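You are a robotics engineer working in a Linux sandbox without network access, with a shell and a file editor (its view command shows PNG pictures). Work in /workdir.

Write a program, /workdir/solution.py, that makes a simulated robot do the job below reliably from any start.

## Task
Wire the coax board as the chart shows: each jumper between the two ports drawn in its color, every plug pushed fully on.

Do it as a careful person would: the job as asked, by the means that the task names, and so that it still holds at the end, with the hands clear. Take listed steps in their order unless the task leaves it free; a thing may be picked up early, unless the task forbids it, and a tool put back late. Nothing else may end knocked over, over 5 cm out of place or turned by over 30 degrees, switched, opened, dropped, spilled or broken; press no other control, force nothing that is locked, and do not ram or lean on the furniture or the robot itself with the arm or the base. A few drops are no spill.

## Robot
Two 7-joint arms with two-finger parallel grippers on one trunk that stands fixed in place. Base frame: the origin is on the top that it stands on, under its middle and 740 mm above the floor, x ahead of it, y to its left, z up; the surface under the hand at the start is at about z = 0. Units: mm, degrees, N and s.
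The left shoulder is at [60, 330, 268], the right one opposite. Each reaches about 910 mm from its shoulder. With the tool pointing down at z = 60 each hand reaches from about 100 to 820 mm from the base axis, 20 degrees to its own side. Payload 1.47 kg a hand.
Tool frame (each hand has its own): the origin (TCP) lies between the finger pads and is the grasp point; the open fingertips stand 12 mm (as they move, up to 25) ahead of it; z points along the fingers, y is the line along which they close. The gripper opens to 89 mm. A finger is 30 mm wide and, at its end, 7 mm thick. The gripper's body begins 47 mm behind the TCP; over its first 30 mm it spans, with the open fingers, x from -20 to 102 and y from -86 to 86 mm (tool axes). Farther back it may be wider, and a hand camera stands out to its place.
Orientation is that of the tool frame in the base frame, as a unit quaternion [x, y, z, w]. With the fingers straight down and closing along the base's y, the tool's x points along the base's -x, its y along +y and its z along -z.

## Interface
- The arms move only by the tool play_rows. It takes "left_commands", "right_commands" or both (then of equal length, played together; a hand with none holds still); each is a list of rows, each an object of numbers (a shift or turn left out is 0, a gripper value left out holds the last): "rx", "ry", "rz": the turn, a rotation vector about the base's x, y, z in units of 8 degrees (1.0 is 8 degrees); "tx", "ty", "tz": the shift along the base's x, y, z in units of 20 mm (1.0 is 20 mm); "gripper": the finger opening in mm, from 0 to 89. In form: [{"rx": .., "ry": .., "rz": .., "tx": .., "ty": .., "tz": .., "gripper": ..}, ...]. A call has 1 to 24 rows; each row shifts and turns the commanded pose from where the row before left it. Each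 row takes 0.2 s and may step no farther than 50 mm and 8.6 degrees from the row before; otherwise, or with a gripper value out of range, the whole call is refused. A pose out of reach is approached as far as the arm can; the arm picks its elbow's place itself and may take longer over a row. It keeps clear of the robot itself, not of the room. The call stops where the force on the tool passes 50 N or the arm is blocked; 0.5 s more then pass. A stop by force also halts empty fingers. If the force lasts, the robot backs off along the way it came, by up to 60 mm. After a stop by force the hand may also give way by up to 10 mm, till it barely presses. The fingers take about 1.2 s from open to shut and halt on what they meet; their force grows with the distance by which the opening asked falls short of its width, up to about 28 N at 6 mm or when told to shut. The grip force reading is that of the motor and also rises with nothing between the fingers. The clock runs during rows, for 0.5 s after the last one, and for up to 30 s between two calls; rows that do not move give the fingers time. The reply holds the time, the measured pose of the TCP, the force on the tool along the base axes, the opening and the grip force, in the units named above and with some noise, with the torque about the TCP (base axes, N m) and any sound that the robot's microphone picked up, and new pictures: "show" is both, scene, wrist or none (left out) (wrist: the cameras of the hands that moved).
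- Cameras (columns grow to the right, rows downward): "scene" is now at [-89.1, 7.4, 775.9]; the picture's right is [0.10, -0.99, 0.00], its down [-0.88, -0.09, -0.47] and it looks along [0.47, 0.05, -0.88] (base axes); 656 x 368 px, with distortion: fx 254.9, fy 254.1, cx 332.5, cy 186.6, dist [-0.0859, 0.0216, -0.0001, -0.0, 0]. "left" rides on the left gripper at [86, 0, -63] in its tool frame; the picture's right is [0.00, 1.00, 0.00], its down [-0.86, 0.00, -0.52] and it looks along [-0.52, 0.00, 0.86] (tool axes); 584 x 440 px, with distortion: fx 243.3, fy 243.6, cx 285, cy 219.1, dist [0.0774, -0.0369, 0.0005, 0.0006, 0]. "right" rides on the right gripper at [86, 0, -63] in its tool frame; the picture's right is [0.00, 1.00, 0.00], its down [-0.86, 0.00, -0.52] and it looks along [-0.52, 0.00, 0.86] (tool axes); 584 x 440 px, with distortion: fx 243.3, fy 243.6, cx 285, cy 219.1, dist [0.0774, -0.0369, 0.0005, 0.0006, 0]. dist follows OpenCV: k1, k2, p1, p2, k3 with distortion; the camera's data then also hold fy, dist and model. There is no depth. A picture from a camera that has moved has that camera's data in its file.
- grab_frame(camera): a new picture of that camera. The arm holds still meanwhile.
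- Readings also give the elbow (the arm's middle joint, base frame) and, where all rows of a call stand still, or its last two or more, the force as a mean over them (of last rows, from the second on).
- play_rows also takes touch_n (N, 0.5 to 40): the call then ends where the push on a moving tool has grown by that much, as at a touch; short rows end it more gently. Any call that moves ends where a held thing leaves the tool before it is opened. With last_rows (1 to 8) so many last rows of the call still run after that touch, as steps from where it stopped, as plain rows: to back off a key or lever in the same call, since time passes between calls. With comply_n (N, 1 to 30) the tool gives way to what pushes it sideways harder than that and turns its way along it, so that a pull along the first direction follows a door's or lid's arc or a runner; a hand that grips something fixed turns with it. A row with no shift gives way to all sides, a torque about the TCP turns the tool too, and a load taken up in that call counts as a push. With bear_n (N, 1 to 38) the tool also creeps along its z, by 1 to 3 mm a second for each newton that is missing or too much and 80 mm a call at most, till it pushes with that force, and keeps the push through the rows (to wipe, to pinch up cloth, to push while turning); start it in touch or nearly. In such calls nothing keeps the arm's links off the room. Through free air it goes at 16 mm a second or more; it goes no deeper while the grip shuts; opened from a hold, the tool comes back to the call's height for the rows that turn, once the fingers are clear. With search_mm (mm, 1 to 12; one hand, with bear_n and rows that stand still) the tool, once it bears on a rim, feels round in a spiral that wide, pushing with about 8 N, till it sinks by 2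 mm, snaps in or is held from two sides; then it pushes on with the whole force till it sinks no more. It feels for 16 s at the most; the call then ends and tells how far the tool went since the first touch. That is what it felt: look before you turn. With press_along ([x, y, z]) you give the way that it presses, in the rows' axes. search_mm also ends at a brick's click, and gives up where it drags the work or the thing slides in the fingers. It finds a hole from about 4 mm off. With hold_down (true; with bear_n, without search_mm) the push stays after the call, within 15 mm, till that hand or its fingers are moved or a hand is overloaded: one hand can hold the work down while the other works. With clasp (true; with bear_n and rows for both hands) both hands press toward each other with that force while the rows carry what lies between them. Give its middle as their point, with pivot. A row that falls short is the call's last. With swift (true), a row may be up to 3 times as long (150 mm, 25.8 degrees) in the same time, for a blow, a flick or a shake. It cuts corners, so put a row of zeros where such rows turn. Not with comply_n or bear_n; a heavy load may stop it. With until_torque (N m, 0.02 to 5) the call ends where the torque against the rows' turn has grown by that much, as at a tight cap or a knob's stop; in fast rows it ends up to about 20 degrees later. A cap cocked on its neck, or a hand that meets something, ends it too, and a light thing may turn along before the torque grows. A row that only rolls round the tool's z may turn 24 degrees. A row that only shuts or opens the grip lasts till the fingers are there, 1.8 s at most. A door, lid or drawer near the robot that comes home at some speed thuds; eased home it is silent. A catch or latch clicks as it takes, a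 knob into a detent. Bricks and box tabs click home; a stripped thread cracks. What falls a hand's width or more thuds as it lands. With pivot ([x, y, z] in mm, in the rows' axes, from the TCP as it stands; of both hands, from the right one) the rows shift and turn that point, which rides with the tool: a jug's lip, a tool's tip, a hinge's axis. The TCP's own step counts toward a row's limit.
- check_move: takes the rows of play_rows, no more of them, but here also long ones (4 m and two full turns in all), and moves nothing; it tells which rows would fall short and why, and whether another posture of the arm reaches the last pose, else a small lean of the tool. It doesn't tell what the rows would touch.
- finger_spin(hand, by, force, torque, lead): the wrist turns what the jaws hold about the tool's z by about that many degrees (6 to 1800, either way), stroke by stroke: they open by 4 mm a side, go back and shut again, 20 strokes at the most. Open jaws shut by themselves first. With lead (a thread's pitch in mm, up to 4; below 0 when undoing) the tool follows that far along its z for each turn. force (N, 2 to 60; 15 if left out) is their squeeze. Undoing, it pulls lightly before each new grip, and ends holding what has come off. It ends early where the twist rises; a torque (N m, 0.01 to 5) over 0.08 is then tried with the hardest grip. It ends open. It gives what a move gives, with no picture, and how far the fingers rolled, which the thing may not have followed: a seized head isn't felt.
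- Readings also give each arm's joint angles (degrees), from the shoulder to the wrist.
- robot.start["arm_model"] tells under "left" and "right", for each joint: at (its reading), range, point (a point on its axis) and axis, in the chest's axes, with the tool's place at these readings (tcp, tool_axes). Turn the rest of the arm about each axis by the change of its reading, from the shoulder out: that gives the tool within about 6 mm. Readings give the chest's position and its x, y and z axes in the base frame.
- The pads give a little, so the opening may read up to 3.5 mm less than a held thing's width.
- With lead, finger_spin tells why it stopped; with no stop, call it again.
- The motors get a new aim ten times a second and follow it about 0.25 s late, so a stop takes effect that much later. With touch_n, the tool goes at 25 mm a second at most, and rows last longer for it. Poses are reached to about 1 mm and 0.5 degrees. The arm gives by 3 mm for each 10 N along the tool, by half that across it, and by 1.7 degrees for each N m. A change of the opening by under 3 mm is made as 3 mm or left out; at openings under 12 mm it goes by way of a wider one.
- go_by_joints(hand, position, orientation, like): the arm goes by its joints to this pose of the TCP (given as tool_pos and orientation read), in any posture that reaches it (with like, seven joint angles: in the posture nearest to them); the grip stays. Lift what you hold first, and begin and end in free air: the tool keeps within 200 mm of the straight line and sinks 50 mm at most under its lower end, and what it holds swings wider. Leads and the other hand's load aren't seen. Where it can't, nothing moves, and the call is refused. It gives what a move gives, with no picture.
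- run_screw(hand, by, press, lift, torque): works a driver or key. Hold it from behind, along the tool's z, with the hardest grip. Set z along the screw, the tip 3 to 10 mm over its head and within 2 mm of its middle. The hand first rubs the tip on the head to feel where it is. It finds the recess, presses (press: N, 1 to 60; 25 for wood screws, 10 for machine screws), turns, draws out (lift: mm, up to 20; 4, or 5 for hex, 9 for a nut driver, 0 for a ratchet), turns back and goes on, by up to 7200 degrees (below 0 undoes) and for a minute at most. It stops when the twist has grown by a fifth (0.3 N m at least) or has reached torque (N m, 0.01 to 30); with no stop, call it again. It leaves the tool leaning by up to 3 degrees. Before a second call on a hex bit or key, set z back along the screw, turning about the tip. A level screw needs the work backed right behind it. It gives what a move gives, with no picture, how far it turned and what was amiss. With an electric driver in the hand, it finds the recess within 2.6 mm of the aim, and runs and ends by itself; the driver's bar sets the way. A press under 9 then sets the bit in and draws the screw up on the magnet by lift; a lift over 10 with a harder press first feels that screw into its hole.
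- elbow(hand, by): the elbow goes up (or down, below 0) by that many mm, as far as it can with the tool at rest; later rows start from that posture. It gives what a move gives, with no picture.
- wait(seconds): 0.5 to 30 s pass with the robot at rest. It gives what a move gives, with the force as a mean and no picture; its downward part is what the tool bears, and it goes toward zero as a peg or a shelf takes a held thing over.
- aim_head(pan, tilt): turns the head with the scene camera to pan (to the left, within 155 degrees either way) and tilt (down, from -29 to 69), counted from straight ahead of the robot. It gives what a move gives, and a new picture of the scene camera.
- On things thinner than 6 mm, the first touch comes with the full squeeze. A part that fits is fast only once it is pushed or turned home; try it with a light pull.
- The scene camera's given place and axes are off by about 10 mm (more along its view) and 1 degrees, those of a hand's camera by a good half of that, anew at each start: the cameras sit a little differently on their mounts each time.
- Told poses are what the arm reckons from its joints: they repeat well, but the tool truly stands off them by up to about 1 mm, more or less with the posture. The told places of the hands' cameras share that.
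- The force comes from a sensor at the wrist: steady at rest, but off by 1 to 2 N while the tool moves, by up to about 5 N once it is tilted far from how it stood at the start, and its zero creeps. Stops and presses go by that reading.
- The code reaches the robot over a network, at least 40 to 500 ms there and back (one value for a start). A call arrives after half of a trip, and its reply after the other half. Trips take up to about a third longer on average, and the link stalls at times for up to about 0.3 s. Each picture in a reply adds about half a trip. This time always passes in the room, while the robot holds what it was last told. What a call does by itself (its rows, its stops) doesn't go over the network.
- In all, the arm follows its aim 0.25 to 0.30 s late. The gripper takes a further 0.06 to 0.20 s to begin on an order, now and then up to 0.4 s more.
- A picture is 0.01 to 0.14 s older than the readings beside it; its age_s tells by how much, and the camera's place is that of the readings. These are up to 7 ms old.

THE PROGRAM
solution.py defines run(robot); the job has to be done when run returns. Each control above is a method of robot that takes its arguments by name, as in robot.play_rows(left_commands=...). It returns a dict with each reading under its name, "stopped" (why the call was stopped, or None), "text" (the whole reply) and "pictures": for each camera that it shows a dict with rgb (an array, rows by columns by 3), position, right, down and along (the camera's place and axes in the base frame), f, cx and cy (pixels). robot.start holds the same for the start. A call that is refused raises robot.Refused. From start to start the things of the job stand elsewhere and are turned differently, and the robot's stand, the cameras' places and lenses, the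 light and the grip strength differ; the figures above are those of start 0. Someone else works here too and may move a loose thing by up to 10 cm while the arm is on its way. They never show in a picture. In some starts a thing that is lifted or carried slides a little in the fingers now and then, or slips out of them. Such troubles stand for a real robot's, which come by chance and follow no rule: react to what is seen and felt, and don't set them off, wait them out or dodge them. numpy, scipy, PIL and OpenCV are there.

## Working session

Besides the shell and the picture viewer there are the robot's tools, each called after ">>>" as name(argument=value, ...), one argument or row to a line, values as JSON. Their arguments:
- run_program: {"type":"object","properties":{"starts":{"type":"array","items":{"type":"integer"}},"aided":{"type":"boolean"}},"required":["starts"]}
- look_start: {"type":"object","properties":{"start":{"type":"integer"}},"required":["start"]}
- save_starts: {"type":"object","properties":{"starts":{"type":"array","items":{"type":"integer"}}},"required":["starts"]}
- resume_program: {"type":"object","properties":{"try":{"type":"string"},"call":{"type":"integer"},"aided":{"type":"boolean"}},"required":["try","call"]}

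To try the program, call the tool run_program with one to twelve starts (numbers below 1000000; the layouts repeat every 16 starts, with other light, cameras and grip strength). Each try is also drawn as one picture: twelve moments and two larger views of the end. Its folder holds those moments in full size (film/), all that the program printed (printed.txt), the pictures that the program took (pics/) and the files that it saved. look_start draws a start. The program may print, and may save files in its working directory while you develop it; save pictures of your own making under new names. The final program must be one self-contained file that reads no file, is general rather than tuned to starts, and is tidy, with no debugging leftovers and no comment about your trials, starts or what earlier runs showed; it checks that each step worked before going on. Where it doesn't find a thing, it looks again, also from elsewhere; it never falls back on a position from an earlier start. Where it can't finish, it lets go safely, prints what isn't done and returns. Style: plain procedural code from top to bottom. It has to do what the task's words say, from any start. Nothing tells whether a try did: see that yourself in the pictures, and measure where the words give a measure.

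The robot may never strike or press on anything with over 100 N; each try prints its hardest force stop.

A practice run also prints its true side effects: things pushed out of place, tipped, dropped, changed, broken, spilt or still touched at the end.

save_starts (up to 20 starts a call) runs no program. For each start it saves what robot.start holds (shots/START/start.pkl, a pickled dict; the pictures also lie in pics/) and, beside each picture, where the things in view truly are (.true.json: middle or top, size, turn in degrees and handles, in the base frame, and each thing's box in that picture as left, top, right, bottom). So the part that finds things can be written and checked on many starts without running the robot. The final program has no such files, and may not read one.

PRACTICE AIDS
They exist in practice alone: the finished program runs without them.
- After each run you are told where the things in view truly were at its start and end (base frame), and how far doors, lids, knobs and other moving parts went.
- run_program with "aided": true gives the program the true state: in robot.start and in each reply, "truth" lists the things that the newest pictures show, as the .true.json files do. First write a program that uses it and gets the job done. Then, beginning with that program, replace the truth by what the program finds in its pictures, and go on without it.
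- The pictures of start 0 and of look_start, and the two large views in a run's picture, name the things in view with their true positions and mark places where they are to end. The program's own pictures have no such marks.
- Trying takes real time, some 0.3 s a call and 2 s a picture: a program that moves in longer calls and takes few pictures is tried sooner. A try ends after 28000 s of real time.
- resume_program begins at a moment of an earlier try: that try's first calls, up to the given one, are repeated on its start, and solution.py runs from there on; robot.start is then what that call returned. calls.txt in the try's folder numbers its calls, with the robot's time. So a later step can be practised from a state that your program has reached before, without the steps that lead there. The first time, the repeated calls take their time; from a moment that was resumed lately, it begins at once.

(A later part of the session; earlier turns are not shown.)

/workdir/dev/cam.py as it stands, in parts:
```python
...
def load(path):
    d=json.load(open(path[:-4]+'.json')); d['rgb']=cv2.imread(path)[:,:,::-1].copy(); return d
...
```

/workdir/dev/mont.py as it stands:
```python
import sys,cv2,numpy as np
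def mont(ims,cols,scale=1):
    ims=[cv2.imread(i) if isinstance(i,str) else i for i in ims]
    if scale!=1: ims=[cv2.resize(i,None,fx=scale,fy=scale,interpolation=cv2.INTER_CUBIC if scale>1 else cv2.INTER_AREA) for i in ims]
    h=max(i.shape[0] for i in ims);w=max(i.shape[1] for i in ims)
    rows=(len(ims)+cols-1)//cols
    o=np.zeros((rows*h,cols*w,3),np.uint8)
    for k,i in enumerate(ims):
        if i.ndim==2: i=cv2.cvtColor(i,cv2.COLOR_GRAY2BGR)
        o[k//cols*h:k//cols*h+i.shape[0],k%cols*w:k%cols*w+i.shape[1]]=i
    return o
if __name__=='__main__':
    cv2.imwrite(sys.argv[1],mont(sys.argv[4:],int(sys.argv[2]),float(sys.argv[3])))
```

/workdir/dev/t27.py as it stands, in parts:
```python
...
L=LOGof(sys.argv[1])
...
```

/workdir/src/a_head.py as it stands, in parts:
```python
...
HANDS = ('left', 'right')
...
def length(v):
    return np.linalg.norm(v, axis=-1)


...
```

```bash
cd /workdir; cat src/g_pick.py src/h_hand.py
```

```text
# ---------------------------------------------------------------- picking a jumper up

def may_lie_at(place):
    """Rules out the robot's own feet, the floor behind them, and the plugs on the board."""
    taken = [*on_board(PORTS[list(bot.plugged)]), *(arm.points[0] for arm in bot.arms.values())]
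    return place[0] > -60 and length(np.array(taken)[:, :2] - place[:2]).min() > 45


def search_table(colour):
    """Looks over the table till a plug of the colour shows; yields its place."""
    spots = [('right', -40, -330), ('left', 0, 330), ('left', 0, 0), ('left', -130, 300), ('right', -120, -230),
             ('left', 140, 330), ('right', 120, -330), ('left', 0, 540), ('right', 0, -480)]
    if bot.side.get(colour) == 'left':
        spots.insert(0, spots.pop(1))
    doubtful = []
    for hand, x, y in spots:
        park(OTHER[hand])
        try:
            view = look_at(hand, on_board([x, y, 0]), (420, 360), range(0, 360, 30), (-15, 0))
        except Trouble:
            continue
        tag('survey ' + colour)
        seen = {name: [plug for plug in lying_plugs(view, name) if may_lie_at(plug.middle)] for name in TINTS}
        for name, plugs in seen.items():
            if plugs and plugs[0].match > .68:
                bot.side[name] = 'left' if in_board(plugs[0].middle)[1] > 0 else 'right'
        doubtful += [plug for plug in seen[colour] if plug.match <= .68]
        yield from (plug.middle for plug in seen[colour] if plug.match > .68)
    yield from (plug.middle for plug in plainest(doubtful)[:4])


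def loop_cost(poses, width):
    """The cost of these poses where the loops of the wired jumpers may lean."""
    return .25 * into_loops(np.array(poses), width, LOOP_REACH)[1].max()


def look_twice(hand, target):
    """Two close pictures of a place, taken a step apart."""
    options = []
    for distance, tilt in ((200, -10), (200, 10), (230, 30), (230, -35), (290, -10)):
        for yaw in range(0, 360, 30):
            pose, step = view_pose(target, distance, yaw, tilt), 40 * toward(yaw + 90)
            poses = [shifted(pose, step), shifted(pose, -step)]
            options.append((.03 * abs(tilt + 10) + .04 * (distance - 200) + loop_cost(poses, 89), poses))
    second = options[reach(hand, options, 89)][1][1]
    first = look(hand)
    tag('close')
    move(hand, second, speed=40, touch_n=8)
    return [first, look(hand)]


def table_grasp(plug, along, yaw, tilt):
    """The pose in which the finger ends straddle a lying plug so far from its mouth, just clear of what it lies on."""
    sine, cosine = np.sin(np.radians(tilt)), np.cos(np.radians(tilt))
    depth = 25 * cosine + 15.5 * abs(sine) - 6
    line = depth * np.array([sine, 0, cosine]) + np.arange(-45, 45)[:, None] * [cosine, 0, -sine]
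    between = line[(np.abs(line[:, 0]) < 15.5) & (line[:, 2] < 25)].mean(0)
    return pose_with(between, plug.middle + (along - 19) * plug.axis * [1, 1, 0], (yaw, tilt, 0))


def finger_room(view, plug, along):
    """How much of the jumpers lies under the fingers at best, and the sideways shift of the hand for that."""
    aside, across = unit(np.cross(plug.axis, UP)), np.arange(-28, 29)
    area = grid(plug.middle + (along - 35) * plug.axis - 28 * aside - 2 * UP, 2 * plug.axis, aside, 17, len(across))
    filled = np.max([np.nan_to_num(sample(view, likeness(view, name), area)) for name in TINTS], 0).mean(0)
    play_mm = int(13.5 - np.interp(along, *PROFILE))
    under, shift = min((filled[np.abs(np.abs(across - shift) - 15.5) < 4].mean() + .01 * abs(shift), shift)
                       for shift in range(-play_mm, play_mm + 1))
    return under, shift * aside


def note_held(hand, plug, ready, along=18):
    """Remembers how a plug sits in a hand, and whether it can be pushed on like that."""
    pose = pose_of(hand)
    flat = axes_of(pose) * [1, 0, 1]
    bot.held[hand] = SimpleNamespace(mouth=(plug.mouth - pose[:3]) @ flat, axis=unit(plug.axis @ flat),
                                     along=along, yaw=pose[3], ready=ready, port=None)


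def holds(hand, along=None):
    """Whether the fingers stand as far apart as a jumper is thick at the place where they took it."""
    thickness = 2 * np.interp(along or bot.held[hand].along, *PROFILE)
    return abs(bot.now[hand + '_width'] - thickness + .3) < 3


def pick_at(hand, colour, place):
    """Takes a lying plug of the colour near a place, if need be by its cable. Tells whether that worked."""
    for count in range(5):
        views = look_twice(hand, place)
        tag('close ' + colour)
        plugs = [plug for plug in plugs_in(views, colour, place, 190)
                 if plug.match > .55 and abs(plug.axis[2]) < .7 and may_lie_at(plug.middle)]
        note('close', colour, [(p.middle, p.axis, round(p.match, 2), round(p.fit, 2)) for p in plugs])
        if not plugs:
            return False
        options, choices = [], []
        for plug, along in product(plugs, (18, 60)):
            misses = sum(length(plug.mouth + along * plug.axis - missed) < 10 for missed in bot.missed)
            cost = 50 * finger_room(views[1], plug, along)[0] + .02 * length(plug.middle - place) + 16 * misses + 28 * (along > 18)
            if colour in bot.laid:
                cost += .3 * max(0, 80 - length(plug.middle[:2] - bot.laid[colour][:2]))
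            for yaw in (bearing(plug.axis), bearing(-plug.axis)):
                for tilt in (0, 20, -20, 35, -35, 48, -48):
                    grasp = table_grasp(plug, along, yaw, tilt)
                    poses = [backed(grasp, 75), grasp, backed(grasp, 50)]
                    options.append((cost + .08 * abs(tilt) + loop_cost(poses, 24) / 2, poses))
                    choices.append((plug, along, yaw, tilt))
        plug, along, yaw, tilt = choices[reach(hand, options, 24)]
        view = look(hand)
        tag('pregrasp')
        again = fit_plug([view], [likeness(view, colour)], plug, holds=((UP, 0, 3), (UP, 30, 3)))
        note('pregrasp', along, yaw, tilt, again.middle - plug.middle, again.match, again.fit, finger_room(view, again, along))
        place = plug.middle
        bot.missed.append(plug.mouth + along * plug.axis)
        if again.match < .4 or length(again.middle - place) > 5:
            continue
        grasp = shifted(table_grasp(again, along, yaw, tilt), finger_room(view, again, along)[1])
        move(hand, backed(grasp, 20))
        play({hand: rows_through(hand, [backed(grasp, back) for back in (15, 10, 6, 3, 0)])}, touch_n=10)
        short = pose_of(hand)[2] - grasp[2]
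        if bot.now['stopped']:
            move(hand, backed(pose_of(hand), 1))
        if short < 3.5:
            # Too narrow a grip has only the plug's top, too wide a one has a second cable with it.
            misfit = grip(hand, 0) - 2 * np.interp(along, *PROFILE) + .5
            note('picked', short, bot.now[hand + '_width'], bot.now[hand + '_finger_force'])
            if abs(misfit) < 1.1 + .2 * count:
                note_held(hand, again, False, along)
                return True
            grip(hand, 26)
        move(hand, backed(grasp, 75))
    return False


def pick_up(colour):
    """Gets one plug of a lying jumper into a hand."""
    for place in search_table(colour):
        for hand in sorted(HANDS, key=lambda hand: length(place - bot.arms[hand].points[0])):
            try:
                park(OTHER[hand])
                if pick_at(hand, colour, place):
                    return
                break
            except Trouble:
                note('pick', hand, _tb.format_exc()[-60:])
                withdraw(hand)
    raise Trouble('the jumper was not found or could not be taken')


# ---------------------------------------------------------------- from hand to hand

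def free_spot():
    """A place over bare table between the arms, where a plug can hang with room for a hand."""
    spots = on_board(grid(np.array([-100, -500, 45]), (10, 0, 0), (0, 10, 0), 25, 22).reshape(-1, 3))
    clear = room_gaps(spots, 0)
    left, right = (length(spots[:, :2] - bot.arms[hand].points[0, :2]) for hand in HANDS)
    best = np.argmax(.6 * clear.clip(0, 160) + room_gaps(spots + 135 * UP, 0).clip(0, 200)
                     - (left - 540).clip(0) - (325 - right).clip(0) - .1 * left)
    spot = np.r_[spots[best, :2], 70 + (150 - clear[best]).clip(0) / 2]
    return spot + min(bot.attempt, 3) * bot.random.uniform((-15, -15, 0), (15, 15, 10))


def own_side(hand):
    """The bearing from the free spot on which a hand keeps out of the other's way."""
    return 80 if hand == 'left' else -80


def hang_offset(hand, angles):
    """Where the free plug hangs from the tool's origin, when a hand holds the other end."""
    axes, held = axes_of([0, 0, 0, *angles]), bot.held[hand]
    axis = axes @ held.axis
    outward = unit(axes[:, 0] * [1, 1, 0]) * np.sign(held.axis[0])
    return axes @ held.mouth + held.along * axis + (96 - 36 * abs(axis[2])) * outward - (356 - 71 * axis[2] - held.along) * UP


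def holder_poses(hand, spot):
    """Costs and poses from which the free plug hangs at the spot, with the holding hand leaning to its own side."""
    flipped = bot.held[hand].axis[0] > 0
    for tilt in (25, 8):
        for turn in (0, -25, 25, -50, 50):
            angles = own_side(hand) + turn + 180 * flipped, -tilt if flipped else tilt, 0
            yield .06 * abs(turn) + .1 * (25 - tilt), np.r_[spot - hang_offset(hand, angles), angles]


def carry_to_spot(hand, spot):
    """Lifts the jumper clear of everything and lets it hang over the spot."""
    now, options = pose_of(hand), []
    for cost, goal in holder_poses(hand, spot):
        for radius in (0, 260, 340):
            first, middle, last = round_base(hand, (now, goal), 470, radius)
            options.append((cost, [backed(now, 50), np.r_[first[:2], max(now[2], 200), now[3], now[4] / 2, 0],
                                   np.r_[first, now[3], 0, 0], np.r_[middle, now[3], 0, 0], np.r_[last, goal[3:]], goal]))
    travel(plan({hand: options}, hanging=(3, 5), free=(1, 2, 3), either_way=True)[1], 32)
    raise_elbow(hand)


def hang_views(hand, target, used):
    """Two pictures of a hanging plug, from the hand's own side and with the bare table behind it."""
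    holder, options = OTHER[hand], []
    feet = np.array([arm.links[0][:, :3] for arm in bot.arms.values()]).reshape(-1, 3)
    for turn in range(-60, 61, 15):
        for arc, tilt in ((30, 30), (-30, 30), (20, 30), (-20, 30), (25, 15), (-25, 15)):
            yaws = own_side(hand) + turn + arc * np.linspace(-1, 1, 5)
            sights = target - (toward(yaws[[0, -1]]) + .5 * UP)[:, None] * np.linspace(0, 2 * target[2], 12)[:, None]
            behind = np.minimum(room_gaps(sights, 0), ball_gaps(sights, 0, feet, np.array(70))).min(1)
            cost = (turn / 40) ** 2 - .1 * abs(arc) + 3 * (behind < 22).sum()
            cost += sum(6 * np.exp(-abs(yaws[2] - yaw) / 20) for yaw in used)
            options.append((cost, [view_pose(target, 240, yaw, tilt, tilt - 19) for yaw in (*yaws, own_side(hand))]))
    top = pose_of(holder)[:3]
    bot.loose = [(*(target + (top - target) * [k ** 3, k ** 3, k]), 18) for k in np.arange(0, .9, .08)]
    try:
        poses = options[reach(hand, options, 89)][1]
    finally:
        bot.loose = []
    take_in(bot.robot.wait(seconds=2.5))
    if not holds(holder):
        raise Trouble('the jumper slipped from the hand')
    first = look(hand)
    tag('hang1')
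    move(hand, *poses[1:5], speed=40)
    return [first, look(hand)], poses[2][3]


def hold_pose(plug, yaw):
    """The pose in which a hand holds an upright plug for pushing it on."""
    lean = Rotation.align_vectors([plug.axis], [UP])[0].as_matrix()
    axes = lean @ axes_of([0, 0, 0, yaw, HOLD_TILT, 0])
    return pose_from(plug.mouth - axes @ HOLD_MOUTH, axes)


def side_cost(hand, colour, plug, yaw):
    """The cost of taking a hanging plug from a bearing.

    The bearing sets the twist that the cable keeps on the board. A jumper that is wired close to an arm's
    foot is taken square to the hanging cable, so that its loop curls up and does not lean on the foot.
    """
    holder = OTHER[hand]
    from_holder = wrap(yaw - bearing(pose_of(holder)[:3] - plug.middle))
    cost = sum(12 * np.exp(-(wrap(yaw - spoilt) / 35) ** 2) for spoilt in bot.spoilt[hand])
    middle = on_board(PORTS[bot.wiring[colour]]).mean(0)
    if min(length(middle[:2] - arm.points[0, :2]) for arm in bot.arms.values()) < 185:
        return cost + (wrap(from_holder + own_side(holder)) / 10) ** 2
    return cost + ((yaw - own_side(hand)) / 45) ** 2 + .6 * max(0, 85 - abs(from_holder))


def near_hanging(hand, colour, plug, cable):
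    """Brings the open hand near a hanging plug, from a side on which the cable is not in its way."""
    yaws, balls, options = own_side(hand) + np.arange(-105, 106, 15), hand_balls(46)[8:], []
    for yaw in yaws:
        grasp, now = hold_pose(plug, yaw), pose_of(hand)
        gap = ball_gaps((cable - grasp[:3]) @ axes_of(grasp), 0, balls[:, :3], balls[:, 3]).min()
        halfway = view_pose(plug.middle, 230, now[3] + wrap(yaw - now[3]) / 2, 30, 6)
        options.append((side_cost(hand, colour, plug, yaw) + 8 * np.exp(-gap / 6),
                        [halfway, shifted(grasp, 55 * toward(yaw) + 25 * UP), grasp, shifted(grasp, 40 * UP)]))
    index, corners = plan({hand: options}, 46, free=(0,))
    note('near', yaws[index[hand]], options[index[hand]][0], bearing(pose_of(OTHER[hand])[:3] - plug.middle))
    travel({hand: corners[hand][:3]}, 35, 46)
    return yaws[index[hand]]


def take_hanging(hand, colour):
    """Takes the plug that hangs from the other hand."""
    holder = OTHER[hand]
    target, used = pose_of(holder)[:3] + hang_offset(holder, pose_of(holder)[3:]), []
    for count in range(6):
        views, yaw = hang_views(hand, target, used)
        tag('hang2')
        used.append(yaw)
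        likes = [likeness(view, colour) for view in views]
        plugs = [plug for plug in plugs_in(views, colour, target, 150) if plug.axis[2] > 0]
        plugs.sort(key=lambda plug: plug.middle[2] < 25)
        note('hang', hand, target, pose_of(holder), [(p.middle, p.axis, round(p.match, 2), round(p.fit, 2)) for p in plugs])
        if not plugs:
            continue
        plug = plugs[0]
        if plug.mouth[2] < 18:
            move(holder, shifted(pose_of(holder), 30 * UP), speed=10)
            target = target + 30 * UP
            continue
        far, target = length(plug.middle - target) > 70, plug.middle
        if far:
            continue
        yaw = near_hanging(hand, colour, plug, cable_above(views, likes, plug))
        view = look(hand)
        tag('hang3')
        again = fit_plug(views + [view], likes + [likeness(view, colour)], plug)
        note('hang3', again.middle - plug.middle, again.axis, again.match, again.fit)
        if again.fit < (.71 - .03 * count) * plug.fit or length(again.middle - plug.middle) > 2:
            continue
        grasp = hold_pose(again, yaw)
        move(hand, shifted(grasp, 25 * toward(yaw)), grasp, speed=12)
        grip(hand, 0)
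        note('took', bot.now[hand + '_width'], bot.now[hand + '_finger_force'])
        if holds(hand, 18):
            note_held(hand, again, True)
            return
        grip(hand, 46)
        move(hand, shifted(grasp, 55 * toward(yaw) + 25 * UP))
    raise Trouble('the hanging plug could not be taken')


def let_hang(hand, spot):
    """The other hand rises, this one sinks and lets go: its plug then hangs over the spot."""
    keeper, flipped = OTHER[hand], bot.held[hand].axis[0] > 0
    risen = shifted(pose_of(keeper), 50 * UP * (pose_of(keeper)[2] < 200))
    options = {hand: [], keeper: [(cost, [risen, np.r_[spot + 90 * toward(top[3]) + 170 * UP, top[3:]], top, top])
                                  for cost, top in holder_poses(keeper, spot)]}
    for turn, tilt in ((0, 30), (-30, 30), (30, 30), (0, 15), (-45, 15), (45, 15)):
        away = own_side(hand) + turn
        angles = away + 180 * flipped, -tilt if flipped else tilt, 0
        end = np.r_[spot + 55 * toward(away) + 55 * UP, angles]
        halfway = np.r_[spot + 105 * toward(away) + 180 * UP, angles]
        options[hand].append((0, [pose_of(hand), halfway, end, shifted(end, 70 * toward(away))]))
    corners = plan(options, free=(0, 1))[1]
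    travel({name: poses[:4] for name, poses in corners.items()}, 30)
    if not holds(keeper):
        raise Trouble('the plug slipped from the hand')
    grip(hand, 60)
    bot.held[hand] = None
    move(hand, corners[hand][4], speed=20)
    raise_elbow(keeper)


def level_hands(spot):
    """Both hands, each with its plug, come to one height over the spot."""
    options = {}
    for hand in HANDS:
        now = pose_of(hand)
        risen = shifted(now, 50 * UP * (now[2] < 200))
        clear = np.r_[now[:2], 275, now[3], now[4] / 2, 0] if length(now[:2] - spot[:2]) > 150 else risen
        side = own_side(hand)
        options[hand] = [(.03 * abs(turn) + .05 * (HOLD_TILT - tilt),
                          [risen, clear, np.r_[spot[:2] + 85 * toward(side + turn)[:2], 275, side + turn, tilt, 0]])
                         for turn in (0, -25, 25, -50, 50) for tilt in (HOLD_TILT, 20)]
    travel(plan(options, free=(1, 2))[1], 30)
    for hand in HANDS:
        raise_elbow(hand)


def lay_down(colour, spot):
    """Lays the jumper that the hands hold on the table. It is next to be taken by its other end."""
    if all(bot.held.values()):
        let_hang('left', spot)
        park('left')
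    for hand in HANDS:
        if bot.held[hand]:
            carry_to_spot(hand, spot)
            yaw = pose_of(hand)[3]
            lows = [np.r_[spot[:2] + 110 * toward(way)[:2], 48, yaw + turn, 0, 0]
                    for way in range(0, 360, 30) for turn in (0, -45, 45)]
            travel(plan({hand: [(0, [shifted(low, 120 * UP), low]) for low in lows]}, 28, free=(0,))[1], 20)
            bot.laid[colour] = pose_of(hand)
            withdraw(hand)
```

```bash
cd /workdir; cat src/d_plug.py; cat dev/p408.py dev/tail.py dev/build.sh dev/resume.py
```

```text
# ---------------------------------------------------------------- plugs

def likeness(view, colour):
    """How much each pixel looks like a jumper of that colour, from 0 to 1."""
    rgb = blurred(view.rgb, .6)
    tint, light = tint_of(rgb) - view.white, rgb.mean(2)
    if colour == 'white':
        wood = length(tint - (.17, -.25)) < .12
        usual = np.median(light[wood]) if wood.any() else np.median(light)
        neutral = ((.27 - length(tint)) / .12).clip(0, 1) * ((light / usual - .4) / .25).clip(0, 1)
        brightest = cv2.dilate(blurred(light * neutral, 1.5), np.ones((15, 15)))
        like = neutral * ((light / (brightest + 1) - .55) / .25).clip(0, 1)
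    else:
        tint, wanted = tint - (.08, -.12), np.subtract(TINTS[colour], (.08, -.12))
        turn = np.abs(wrap(np.degrees(np.arctan2(tint[..., 1], tint[..., 0])) - bearing(wanted)))
        least, fan = {'orange': (.3, 27), 'red': (.2, 29)}.get(colour, (.15, 50))
        like = (((length(tint) - least) / (.75 * length(wanted) - least)).clip(0, 1) * ((fan - turn) / 10).clip(0, 1)
                * (rgb.max(2) / 25).clip(0, 1))
    return like.astype(np.float32)


def blobs(view, like, distance):
    """The lines of sight to patches that have the size of a plug's boot at that distance."""
    size = 4.5 * view.f / distance
    response = blurred(like, size) - blurred(like, 2.5 * size)
    tops = (response == cv2.dilate(response, np.ones((2 * int(size) + 3,) * 2))) & (response > .16)
    pixels = np.argwhere(tops)[np.argsort(-response[tops])][:40, ::-1]
    return rays(view, pixels) if len(pixels) else np.zeros((0, 3))


def plug_match(view, like, mouths, axes):
    """How well plugs with these mouths and axes (from mouth to cable) fit the picture."""
    groups = ([(s, w) for s in (14.5, 18, 23, 28) for w in (-5, 0, 5)] + [(32, -3), (32, 3), (35, 0)],
              [(s, 0) for s in (40, 43, 46, 49, 52)],
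              [(s, w) for s in (13, 18, 23, 28) for w in (-10.5, 10.5)] + [(35, -8), (35, 8)],
              [(s, w) for s in (41, 43, 47, 52) for w in (-5.5, 5.5)],
              [(s, w) for s in (-3, 3, 7) for w in (-5.5, 5.5)])
    across = unit(np.cross(axes, mouths - view.place))
    boot, cable, beside, behind, ahead = (
        np.nan_to_num(sample(view, like, mouths[:, None] + s * axes[:, None] + w * across[:, None])).mean(1)
        for s, w in (np.array(group, float).T[..., None] for group in groups))
    return .7 * boot + .3 * cable - .7 * beside - .6 * behind - .35 * ahead


def outline(view, plug):
    """Points on a plug's outline as a camera sees it, with their outward normals and weights."""
    sight = unit(view.place - plug.mouth - 20 * plug.axis)
    facing = unit(sight - sight @ plug.axis * plug.axis)
    across = np.cross(plug.axis, facing)
    s = np.tile(np.r_[13.5:29:1.5, 32:37:1.5, 41:49:1.5], 2)[:, None]
    side = np.repeat([-1, 1], len(s) // 2)[:, None]
    slope = np.where((s > 30) & (s < 38), -.49, 0)
    lift = (slope * (plug.axis @ sight) / (facing @ sight)).clip(-.9, .9)
    outward = side * np.sqrt(1 - lift ** 2) * across + lift * facing
    angle = np.radians(np.arange(40, 141, 12.5))[:, None]
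    rim = np.cos(angle) * across + np.sin(angle) * facing
    rim_normal = np.cross(np.cross(plug.axis, rim), sight)
    points = plug.mouth + np.r_[s * plug.axis + np.interp(s, *PROFILE) * outward, SLEEVE * plug.axis + 7.4 * rim]
    normals = np.r_[outward - slope * plug.axis, -rim_normal * np.sign(rim_normal @ plug.axis)[:, None]]
    lines = unit(points - view.place)
    return points, unit(normals - lines * (normals * lines).sum(1)[:, None]), np.r_[np.where(s[:, 0] > 38, .5, 1), np.ones(len(rim))]


def edges(view, like, points, normals, search):
    """How far out along each normal the plug's edge is, and how plainly it shows."""
    steps = np.arange(-search - .5, search + .6, .25)
    line = points[:, None] + steps[:, None] * normals[:, None]
    inside = np.nan_to_num(sample(view, like, line, cv2.INTER_CUBIC))
    plain = (inside[:, :len(steps) // 2].max(1) - inside[:, len(steps) // 2:].min(1)).clip(0, 1)
    if search < 2:
        rgb = np.nan_to_num(sample(view, view.rgb.astype(np.float32), line, cv2.INTER_CUBIC))
        inside = (rgb * (rgb[:, :3].mean(1) - rgb[:, -3:].mean(1))[:, None]).sum(2)
    fall = (inside[:, :-4] - inside[:, 4:]).clip(0)
    fall = (fall - .7 * fall.max(1, keepdims=True)).clip(0) + 1e-9
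    return fall @ steps[2:-2] / fall.sum(1), plain


def fit_plug(views, likes, guess, holds=(), searches=(3.5, 2.5, 1.75, 1.75, 1.75)):
    """Moves a plug till its outline lies on the edges in the pictures.

    holds are (direction, place along the axis, weight): the plug is to stay there as guessed.
    """
    plug = SimpleNamespace(mouth=guess.mouth, axis=guess.axis)
    for search in searches:
        rows, offsets, weights = [], [], []
        for k, (view, like) in enumerate(zip(views, likes)):
            points, normals, weight = outline(view, plug)
            offset, plain = edges(view, like, points, normals, search)
            fatter = np.outer(np.ones(len(points)), np.arange(len(views)) == k)
            rows.append(np.c_[normals, np.cross(points - plug.mouth, normals), fatter])
            offsets.append(offset)
            weights.append(weight * plain)
        rows, offsets, weights = map(np.concatenate, (rows, offsets, weights))
        prior, wanted = list(np.diag([.01] * 3 + [.3] * 3 + [.7] * len(views))), [0] * (6 + len(views))
        for direction, s, weight in holds:
            prior.append(weight * np.r_[direction, np.cross(s * plug.axis, direction), np.zeros(len(views))])
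            wanted.append(weight * (guess.mouth + s * guess.axis - plug.mouth - s * plug.axis) @ direction)
        errors = offsets
        for spread_mm in (2, .8, .4, .3):
            trust = weights / np.hypot(1, errors / spread_mm)
            change = np.linalg.lstsq(np.r_[rows * trust[:, None], prior], np.r_[offsets * trust, wanted], rcond=None)[0]
            errors = offsets - rows @ change
        plug.mouth, plug.axis = plug.mouth + change[:3], unit(plug.axis + np.cross(change[3:6], plug.axis))
    plug.middle = plug.mouth + 19 * plug.axis
    plug.fit = np.mean((weights > .15) & (np.abs(errors) < .6))
    plug.match = min(plug_match(view, like, plug.mouth[None], plug.axis[None])[0] for view, like in zip(views, likes))
    return plug


def best_guess(views, likes, middle, axes):
    """The plug, among these axes, that best explains a blob."""
    mouths = (middle - np.arange(12, 29, 2)[:, None, None] * axes).reshape(-1, 3)
    axes = np.tile(axes, (9, 1))
    match = np.mean([plug_match(view, like, mouths, axes) for view, like in zip(views, likes)], 0)
    return SimpleNamespace(mouth=mouths[match.argmax()], axis=axes[match.argmax()], match=match.max())


def plainest(plugs):
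    """The plugs that fit well, the plainest first, and each only once."""
    kept = []
    for plug in sorted(plugs, key=lambda plug: -plug.match - plug.fit):
        if plug.match > .35 and plug.fit > .6 and all(length(plug.middle - other.middle) > 12 for other in kept):
            kept.append(plug)
    return kept


def behind_chart(view, place):
    foot, axes = chart_frame(bot.chart)
    eye, point = (view.place - foot) @ axes, (place - foot) @ axes
    across, up, _ = eye + (point - eye) * eye[2] / (eye[2] - point[2])
    return eye[2] * point[2] < 0 and abs(across) < 215 and -5 < up < 315


def lying_plugs(view, colour):
    """The plugs of a colour that one picture shows, taken to lie on the table; the plainest first."""
    like, found = likeness(view, colour), []
    flat = np.array([about_z(yaw)[0] for yaw in range(0, 360, 10)])
    for line in blobs(view, like, view.place[2] * 1.15):
        middle = view.place + line * (7.4 - view.place[2]) / min(line[2], -1e-3)
        if line[2] > -.45 or behind_chart(view, middle):
            continue
        guess = best_guess([view], [like], middle, flat)
        if guess.match > .25:
            found.append(fit_plug([view], [like], guess, holds=((UP, 0, 9), (UP, 30, 9))))
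    return plainest(found)


def plugs_in(views, colour, near, within):
    """The plugs of a colour that two or more pictures show about a place; the plainest first."""
    likes, found = [likeness(view, colour) for view in views], []
    first, second = (blobs(views[k], likes[k], length(near - views[k].place)) for k in (0, -1))
    k = np.arange(300) + .5
    axes = np.c_[np.sin(np.arccos(1 - k / 150))[:, None] * np.c_[np.cos(2.4 * k), np.sin(2.4 * k)], 1 - k / 150]
    for a in first:
        for b in second:
            s, t = np.linalg.lstsq(np.c_[a, -b], views[-1].place - views[0].place, rcond=None)[0]
            ends = views[0].place + s * a, views[-1].place + t * b
            if min(s, t) > 60 and length(ends[0] - ends[1]) < 7 and length(ends[0] - near) < within:
                guess = best_guess(views, likes, (ends[0] + ends[1]) / 2, axes)
                if guess.match > .25:
                    found.append(fit_plug(views, likes, guess))
    return plainest(found)


def cable_above(views, likes, plug):
    """Points along the cable that rises from a hanging plug; beyond the pictures it is taken to straighten."""
    points, way = [plug.mouth + 42 * plug.axis], plug.axis
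    for _ in range(14):
        ahead = points[-1] + 12 * way
        area = grid(ahead - [8, 8, 0], (.5, 0, 0), (0, .5, 0), 33, 33)
        score = blurred(np.nan_to_num(np.prod([sample(view, like, area) for view, like in zip(views, likes)], 0)), 3)
        best = peak(score * (1 - length(area - ahead) / 25))
        way = unit(unit(area[best] - points[-1]) + .5 * way) if score[best] > .1 else unit(way + .25 * UP)
        points.append(area[best] if score[best] > .1 else ahead)
    return np.array(points)


from m import *
import base64
S=open('/workdir/dev/s408.pkl','rb').read()
src=''.join(open(f).read() for f in sorted(glob.glob('/workdir/src/[a-z]_*.py')))
open('/workdir/solution.py','w').write(src+f'''
import pickle as _p, base64 as _b
def orange(where):
    r = bot.robot.grab_frame(camera='left'); print(where, [(t['centre']) for t in r.get('truth') or [] if 'orange coax plug' in t['name']], len(bot.pops))
def run(robot):
    vars(bot).update(_p.loads(_b.b64decode({base64.b64encode(S)!r})))
    bot.robot, bot.now, bot.random = robot, robot.wait(seconds=.5), np.random.default_rng(0)
    orange('before'); P = pose_of('left')
    try: move('left', shifted(P, -80 * toward(P[3] + 90)), speed=40)
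    except Trouble as t: print(t, bot.now.get('heard'), bot.now['left_contact_force'])
    orange('after step'); withdraw('left'); orange('withdrawn')
    wire_board(); free_hands(); print(bot.plugged, bot.pops)
'''+open('/workdir/dev/tail.py').read())


# ---- development harness
import pickle as _pk, time as _tm, traceback as _tb
np.set_printoptions(precision=2, suppress=True, linewidth=200)
LOG = dict(pics=[], notes=[], truth={}, calls=0, replies=[])
trace = []
def note(*a):
    s = '[%d %.0fs] ' % (LOG['calls'], bot.now['time_s']) + ' '.join(str(x) for x in a)
    LOG['notes'].append(s); open('notes.txt', 'a').write(s + '\n')
def tag(s): LOG['pics'][-1]['tag'] = s
class _Spy:
    def __init__(self, robot): self._r = robot; self.start = robot.start; self.Refused = robot.Refused
    def __getattr__(self, name):
        f = getattr(self._r, name)
        def g(**k):
            r = f(**k); LOG['calls'] += 1
            LOG['replies'].append((LOG['calls'], name, {a: b for a, b in k.items() if 'commands' not in a}, {a: b for a, b in r.items() if a != 'pictures'}))
            if r.get('stopped') or r.get('heard'): note(name, 'stopped:', r.get('stopped'), 'heard:', r.get('heard'))
            for c, p in (r.get('pictures') or {}).items():
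                LOG['pics'].append(dict(p, cam=c, call=LOG['calls'], truth=r.get('truth'), tag='', now={a: b for a, b in bot.now.items() if a not in ('pictures', 'text', 'truth')},
                                        state={a: _pk.loads(_pk.dumps(getattr(bot, a, None))) for a in ('fix', 'board', 'boards', 'chart', 'plugged', 'wiring', 'white', 'held')}))
            for t in r.get('truth') or []: LOG['truth'][(t['name'], tuple(np.round(np.array(t['centre']) / 5)))] = t
            return r
        return g
_run = run
def run(robot):
    t = _tm.process_time()
    try: _run(_Spy(robot))
    except Exception: note(_tb.format_exc()); print('EXC', _tb.format_exc()[-300:])
    finally:
        LOG['start'] = {a: b for a, b in robot.start.items()}
        note('cpu', round(_tm.process_time() - t)); _pk.dump(LOG, open('log.pkl', 'wb'))
cd /workdir
if [ "$1" = final ]; then python3 dev/strip.py; else cat src/[a-z]_*.py dev/tail.py > solution.py; fi
python3 -c "import ast;ast.parse(open('solution.py').read())"
"""resume.py RUN CALL test.py : solution.py = src + state of that run at its last picture up to CALL + test"""
from m import *
import base64,os
L=LOGof(sys.argv[1]); p=[p for p in L['pics'] if p['call']<=int(sys.argv[2])][-1]
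st=dict(p['state'],arms={h:build_arm(L['start'],h) for h in HANDS},head=L['start']['pictures']['scene']['position'],loose=[],side={},missed=[],attempt=0)
print('state of call',p['call'],p['tag'],st['plugged'],{h:v and (v.ready,v.port) for h,v in st['held'].items()})
src=''.join(open(f).read() for f in sorted(glob.glob('/workdir/src/[a-z]_*.py')))
open('/workdir/solution.py','w').write(src+f'''
import pickle as _p, base64 as _b
def run(robot):
    vars(bot).update(_p.loads(_b.b64decode({base64.b64encode(pickle.dumps(st))!r})))
    bot.robot, bot.now, bot.random, bot.popped = robot, robot.start, np.random.default_rng(0), False
    test()
'''+open(sys.argv[3]).read()+open('/workdir/dev/tail.py').read())
```

```bash
cd /workdir/dev; cat m.py | head -40; ls /workdir; ls /workdir/tries | tail -30 | tr '\n' ' '; cat t27.py
```

```text
import sys,glob,pickle,time; sys.path.insert(0,'/workdir/dev')
exec(''.join(open(f).read() for f in sorted(glob.glob('/workdir/src/[a-y]_*.py'))))
from cam import pics,load
from mont import mont
np.set_printoptions(precision=2,suppress=True,linewidth=170)
def u8(im): return np.nan_to_num(im).clip(0,255).astype(np.uint8)[:,:,::-1].copy()
def LOGof(run): return pickle.load(open(glob.glob(f'/workdir/runs/{run}')[0]+'/log.pkl','rb'))
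def setup(L,p):
    st=L['start']; bot.arms={h:build_arm(st,h) for h in HANDS} if 'arm_model' in st else None; bot.head=st['pictures']['scene']['position'] if 'scene' in st.get('pictures',{}) else (-95,30,775)
    bot.now=p['now']; bot.loose=[]
    for a,b in p['state'].items(): setattr(bot,a,b)
    if 'seated' in p['state']: bot.plugged=dict.fromkeys(bot.seated,True); bot.wiring=dict(orange=[6,12],white=[3,4],red=[2,8],blue=[1,11],green=[0,9])
    for h in (bot.held or {}).values():
        if h and not hasattr(h,'along'): h.along=18
    return view_of(p,bot.fix.get(p['cam'],np.zeros(6)))
def lab(im,s):
    im=np.ascontiguousarray(im); cv2.putText(im,str(s),(3,16),0,0.6,(0,255,255),2); return im
def draw_plug(im,v,plug,sc=1,col=(255,0,255)):
    for u in project(v,outline(v,plug)[0]): cv2.circle(im,tuple(np.round((u+.5)*sc).astype(int).tolist()),1,col,-1)
def crop(v,plug,half=30,sc=4):
    im=cv2.resize(u8(v.rgb),None,fx=sc,fy=sc,interpolation=cv2.INTER_CUBIC); draw_plug(im,v,plug,sc)
    u=project(v,plug.mouth+22*plug.axis)*sc; r=int(half*v.f/length(v.place-plug.mouth)*sc)
    return cv2.resize(cv2.getRectSubPix(im,(2*r,2*r),tuple(map(float,u))),(300,300),interpolation=cv2.INTER_AREA)
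dev
pics
runs
shots
solution.py
src
start0
from m import *
# both hands' poses per call
L=LOGof(sys.argv[1])
for c,name,k,r in L['replies']:
    if int(sys.argv[2])<=c<=int(sys.argv[3]) and name!='grab_frame':
        bot.now=r
        print(c,name[:4],*[f"{h[0]} {np.round(pose_of(h)).astype(int).tolist()} w{r[h+'_width']:.0f} F{np.round(r[h+'_contact_force']).astype(int).tolist()}".replace(', ',',') for h in HANDS],(r['stopped'] or '')[:30],r.get('heard') or '')ls: cannot access '/workdir/tries': No such file or directory
```

```bash
cd /workdir/dev; ls ../runs | tr '\n' ' ' | tail -c 1800; echo; cat > t35.py <<'E'
from m import *
# forces on open, empty hands at the end of calls
for d in sorted(glob.glob('/workdir/runs/0[2-3]*')):
    try: L=pickle.load(open(d+'/log.pkl','rb'))
    except Exception as e: continue
    if 'replies' not in L: continue
    out=[]; prev=None
    for c,name,k,r in L['replies']:
        if name=='grab_frame' or 'left_contact_force' not in r: continue
        for h in HANDS:
            F=np.array(r[h+'_contact_force'])
            if r[h+'_width']>19 and length(F)>float(sys.argv[1]):
                out.append(f"{c}{h[0]}:{length(F):.0f}@z{r[h+'_tool_pos'][2]:.0f}"+('S' if r['stopped'] else ''))
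    print(d.split('/')[-1],len(L['replies']),' '.join(out)[:260])
E
python3 t35.py 6
```

```text
002_start1 003_start1 004_start1 005_start1 006_start1 007_start1 008_start1 009_start0 009_start10 009_start3 009_start5 009_start6 009_start8 010_start1 011_start1 012_start0 012_start13 013_start1 014_start1 015_start1 016_start16 016_start17 016_start19 016_start22 017_start32 017_start33 017_start34 017_start35 017_start36 017_start37 017_start38 017_start39 017_start40 017_start41 017_start42 017_start43 018_start48 018_start49 018_start53 018_start54 018_start55 018_start57 018_start58 018_start59 018_start60 018_start61 018_start62 018_start63 019_start64 019_start65 019_start66 019_start67 019_start68 019_start70 019_start71 019_start72 019_start74 019_start77 019_start78 019_start80 020_start72 021_start72 022_start68 023_start68 024_start72 025_start112 025_start81 025_start82 025_start83 025_start84 025_start86 025_start87 025_start88 025_start90 025_start93 025_start94 025_start96 026_start100 026_start101 026_start103 026_start105 026_start106 026_start107 026_start108 026_start109 026_start110 026_start111 026_start128 026_start99 028_start124 028_start140 028_start156 028_start172 028_start188 028_start204 028_start220 028_start236 028_start252 028_start268 028_start284 028_start300 029_start113 029_start114 029_start115 029_start116 029_start117 029_start118 029_start131 029_start144 029_start316 029_start332 029_start348 029_start364 030_start400 030_start403 030_start406 030_start407 030_start408 030_start409 030_start410 030_start411 030_start412 030_start413 030_start414 030_start415 032_start408 033_start408 
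020_start72 18 
021_start72 16 
022_start68 12 
023_start68 6 
024_start72 102 
025_start112 395 
025_start81 410 
025_start82 455 
025_start83 415 
025_start84 405 
025_start86 436 42l:7@z31 51l:7@z30
025_start87 404 
025_start88 442 
025_start90 460 431r:8@z101S
025_start93 406 331l:7@z29
025_start94 413 
025_start96 396 
026_start100 402 
026_start101 406 
026_start103 401 
026_start105 408 
026_start106 559 
026_start107 424 
026_start108 409 
026_start109 409 
026_start110 426 
026_start111 404 
026_start128 417 
026_start99 598 
028_start124 100 
028_start140 105 
028_start156 109 
028_start172 102 
028_start188 107 
028_start204 107 
028_start220 108 
028_start236 127 
028_start252 102 
028_start268 105 
028_start284 106 
028_start300 115 
029_start113 393 
029_start114 392 
029_start115 418 
029_start116 400 
029_start117 401 
029_start118 457 
029_start131 422 
029_start144 398 
029_start316 416 
029_start332 407 
029_start348 408 
029_start364 410 
033_start408 92 3l:26@z117 5l:9@z145S
```

```bash
cd /workdir/dev; cat > t35.py <<'E'
from m import *
# forces on hands at the end of calls
for d in sorted(glob.glob('/workdir/runs/0[2-3]*')):
    try: L=pickle.load(open(d+'/log.pkl','rb'))
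    except Exception as e: continue
    if 'replies' not in L: continue
    out=[]; prev=None
    for c,name,k,r in L['replies']:
        if name=='grab_frame' or 'left_contact_force' not in r: continue
        for h in HANDS:
            F=np.array(r[h+'_contact_force']); z=r[h+'_tool_pos'][2]
            pushing = r[h+'_width']<19 and 55<z<100 and F[2]>0
            if not pushing and (length(F)>float(sys.argv[1]) or r['stopped'] and length(F)>2):
                out.append(f"{c}{h[0]}:{length(F):.0f}@z{z:.0f}w{r[h+'_width']:.0f}"+('S' if r['stopped'] else ''))
    if out: print(d.split('/')[-1],' '.join(out)[:300])
E
python3 t35.py 4.5; python3 t27.py 033_start408 1 14; cat ../runs/033_start408/notes.txt | cut -c1-200 | head -20
```

```text
022_start68 10l:5@z207w28S
025_start83 322l:4@z79w24S
025_start86 42l:7@z31w26 51l:7@z30w24 52l:5@z29w15 86r:4@z102w14S 93r:3@z76w14S 155r:4@z103w15S 162r:3@z80w15S 234r:3@z78w14S 337r:4@z102w14S 340r:3@z78w14S 409r:2@z78w15S
025_start90 396r:19@z77w14 397r:19@z77w14 430r:5@z103w28S 431r:8@z101w28S
025_start93 159r:2@z103w15S 331l:7@z29w24 332l:7@z30w14
025_start96 160l:3@z122w27S
026_start106 301r:2@z103w15S 319l:4@z109w28S 320l:5@z105w28S 321l:3@z207w28S 322l:3@z209w28S 323l:3@z135w28S 324l:2@z146w28S
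026_start99 128l:5@z273w14 128r:5@z276w14
028_start284 79r:2@z102w14S
029_start113 78l:2@z79w15S 294l:2@z74w14S
029_start117 148l:2@z78w15S
029_start118 42l:6@z31w25 43l:14@z34w12
029_start316 308r:2@z102w14S 316r:2@z78w14S 378r:2@z103w14S
029_start348 149l:2@z79w14S
033_start408 3l:26@z117w89 5l:9@z145w89S
1 wait l [392,513,125,120,-10,0] w89 F[-1,0,0] r [370,-442,420,-120,0,0] w28 F[0,0,0]  
3 play l [455,541,117,120,-10,1] w89 F[-12,-22,-4] r [370,-442,420,-120,0,0] w28 F[0,0,0]  
5 play l [456,533,145,120,-10,2] w89 F[-4,-8,-3] r [370,-442,420,-120,0,0] w28 F[0,0,0] stopped in row 5 (left hand):  
6 play l [444,550,138,120,-10,2] w89 F[-1,0,0] r [370,-442,420,-120,0,0] w28 F[0,0,0] stopped in row 5 (left hand):  
7 play l [485,479,251,120,-10,2] w89 F[-1,0,0] r [370,-442,420,-120,0,0] w28 F[0,0,0]  
9 play l [225,616,420,160,0,0] w89 F[-1,0,0] r [370,-442,420,-120,0,0] w28 F[0,0,0]  
10 play l [323,575,332,150,-15,0] w89 F[-1,0,0] r [370,-442,420,-120,0,0] w28 F[0,0,0]  
12 play l [409,584,400,72,0,0] w89 F[-1,0,0] r [370,-442,420,-120,0,0] w28 F[0,0,0]  
13 play l [437,585,400,-32,0,0] w89 F[-1,0,0] r [370,-442,420,-120,0,0] w28 F[0,0,0]  
14 play l [451,587,125,-90,-10,0] w89 F[-1,0,0] r [370,-442,420,-120,0,0] w28 F[0,0,0]  
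[5 1047s] play_rows stopped: stopped in row 5 (left hand): the force on the tool changed by as much as was asked; the commanded pose now lies on the row's line, as far along as the tool got heard: Non
[5 1051s] HOOKED left [455.5  533.2  144.8  120.24 -10.35   1.58] [-4.4, -7.5, -3.3]
[6 1051s] play_rows stopped: stopped in row 5 (left hand): the force on the tool changed by as much as was asked; the commanded pose now lies on the row's line, as far along as the tool got heard: Non
[6 1053s] HOOKED left [444.   549.8  137.8  120.37 -10.02   1.91] [-0.8, -0.2, 0.2]
[17 1093s] close green [(array([364.64, 551.87,   8.65]), array([-0.09,  1.  , -0.01]), np.float32(0.99), np.float64(0.92)), (array([411.99, 555.89,   8.03]), array([-0.07,  1.  ,  0.06]), np.float32(
[20 1106s] pregrasp 18 94.00475629938252 0 [ 0.04  1.36 -0.  ] 0.996248 0.9215686274509803 (np.float32(0.0), array([ 0.,  0., -0.]))
[23 1113s] picked 0.36932762135433705 14.8 28.0
[32 1148s] hang right [ 305.71 -110.07   70.16] [320.8  -24.7  392.5  -99.96 -25.    -0.03] [(array([ 325.41, -109.75,   70.77]), array([-0.1 , -0.05,  0.99]), np.float32(0.99), np.float64(1.0))]
[32 1148s] near -65 0.6174358195728726 93.09960197492967
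[34 1151s] hang3 [-0.09 -0.   -0.16] [-0.09 -0.05  0.99] 0.99350643 0.9934640522875817
[36 1157s] took 14.3 27.8
[46 1191s] hang left [ 306.05 -111.08   70.27] [ 317.1  -173.4   356.4   -79.94   25.17    0.  ] [(array([ 303.85, -106.58,   71.42]), array([-0.17,  0.18,  0.97]), np.float32(0.97), np.float64(1.0))]
[46 1191s] near 50 0.5806995150115755 -78.78251385716975
[48 1195s] hang3 [-0.02 -0.03 -0.05] [-0.17  0.18  0.97] 0.9701517 1.0
[50 1201s] took 14.0 28.3
[51 1205s] ports [385.86 194.84  74.58  35.    38.27   0.  ] [254.7   87.85  74.42 -65.    37.95   0.  ]
[55 1233s] push left 5 [381.37 190.73  43.55] [32.89 36.72 -0.48] 14.0 None [3.3, 1.5, 8.2]
[57 1234s] play_rows stopped: None heard: snap
[60 1241s] home left BED 42.5:2/15 39.8:2/16* 39.8:4/24 39.7:5/31 [381.03 190.79  39.72] [2.9, 1.0, 8.9]
[62 1243s] play_rows stopped: stopped in row 3 (right hand): it sank and bears again, or is held from two sides; the commanded pose is now the measured one heard: None
```

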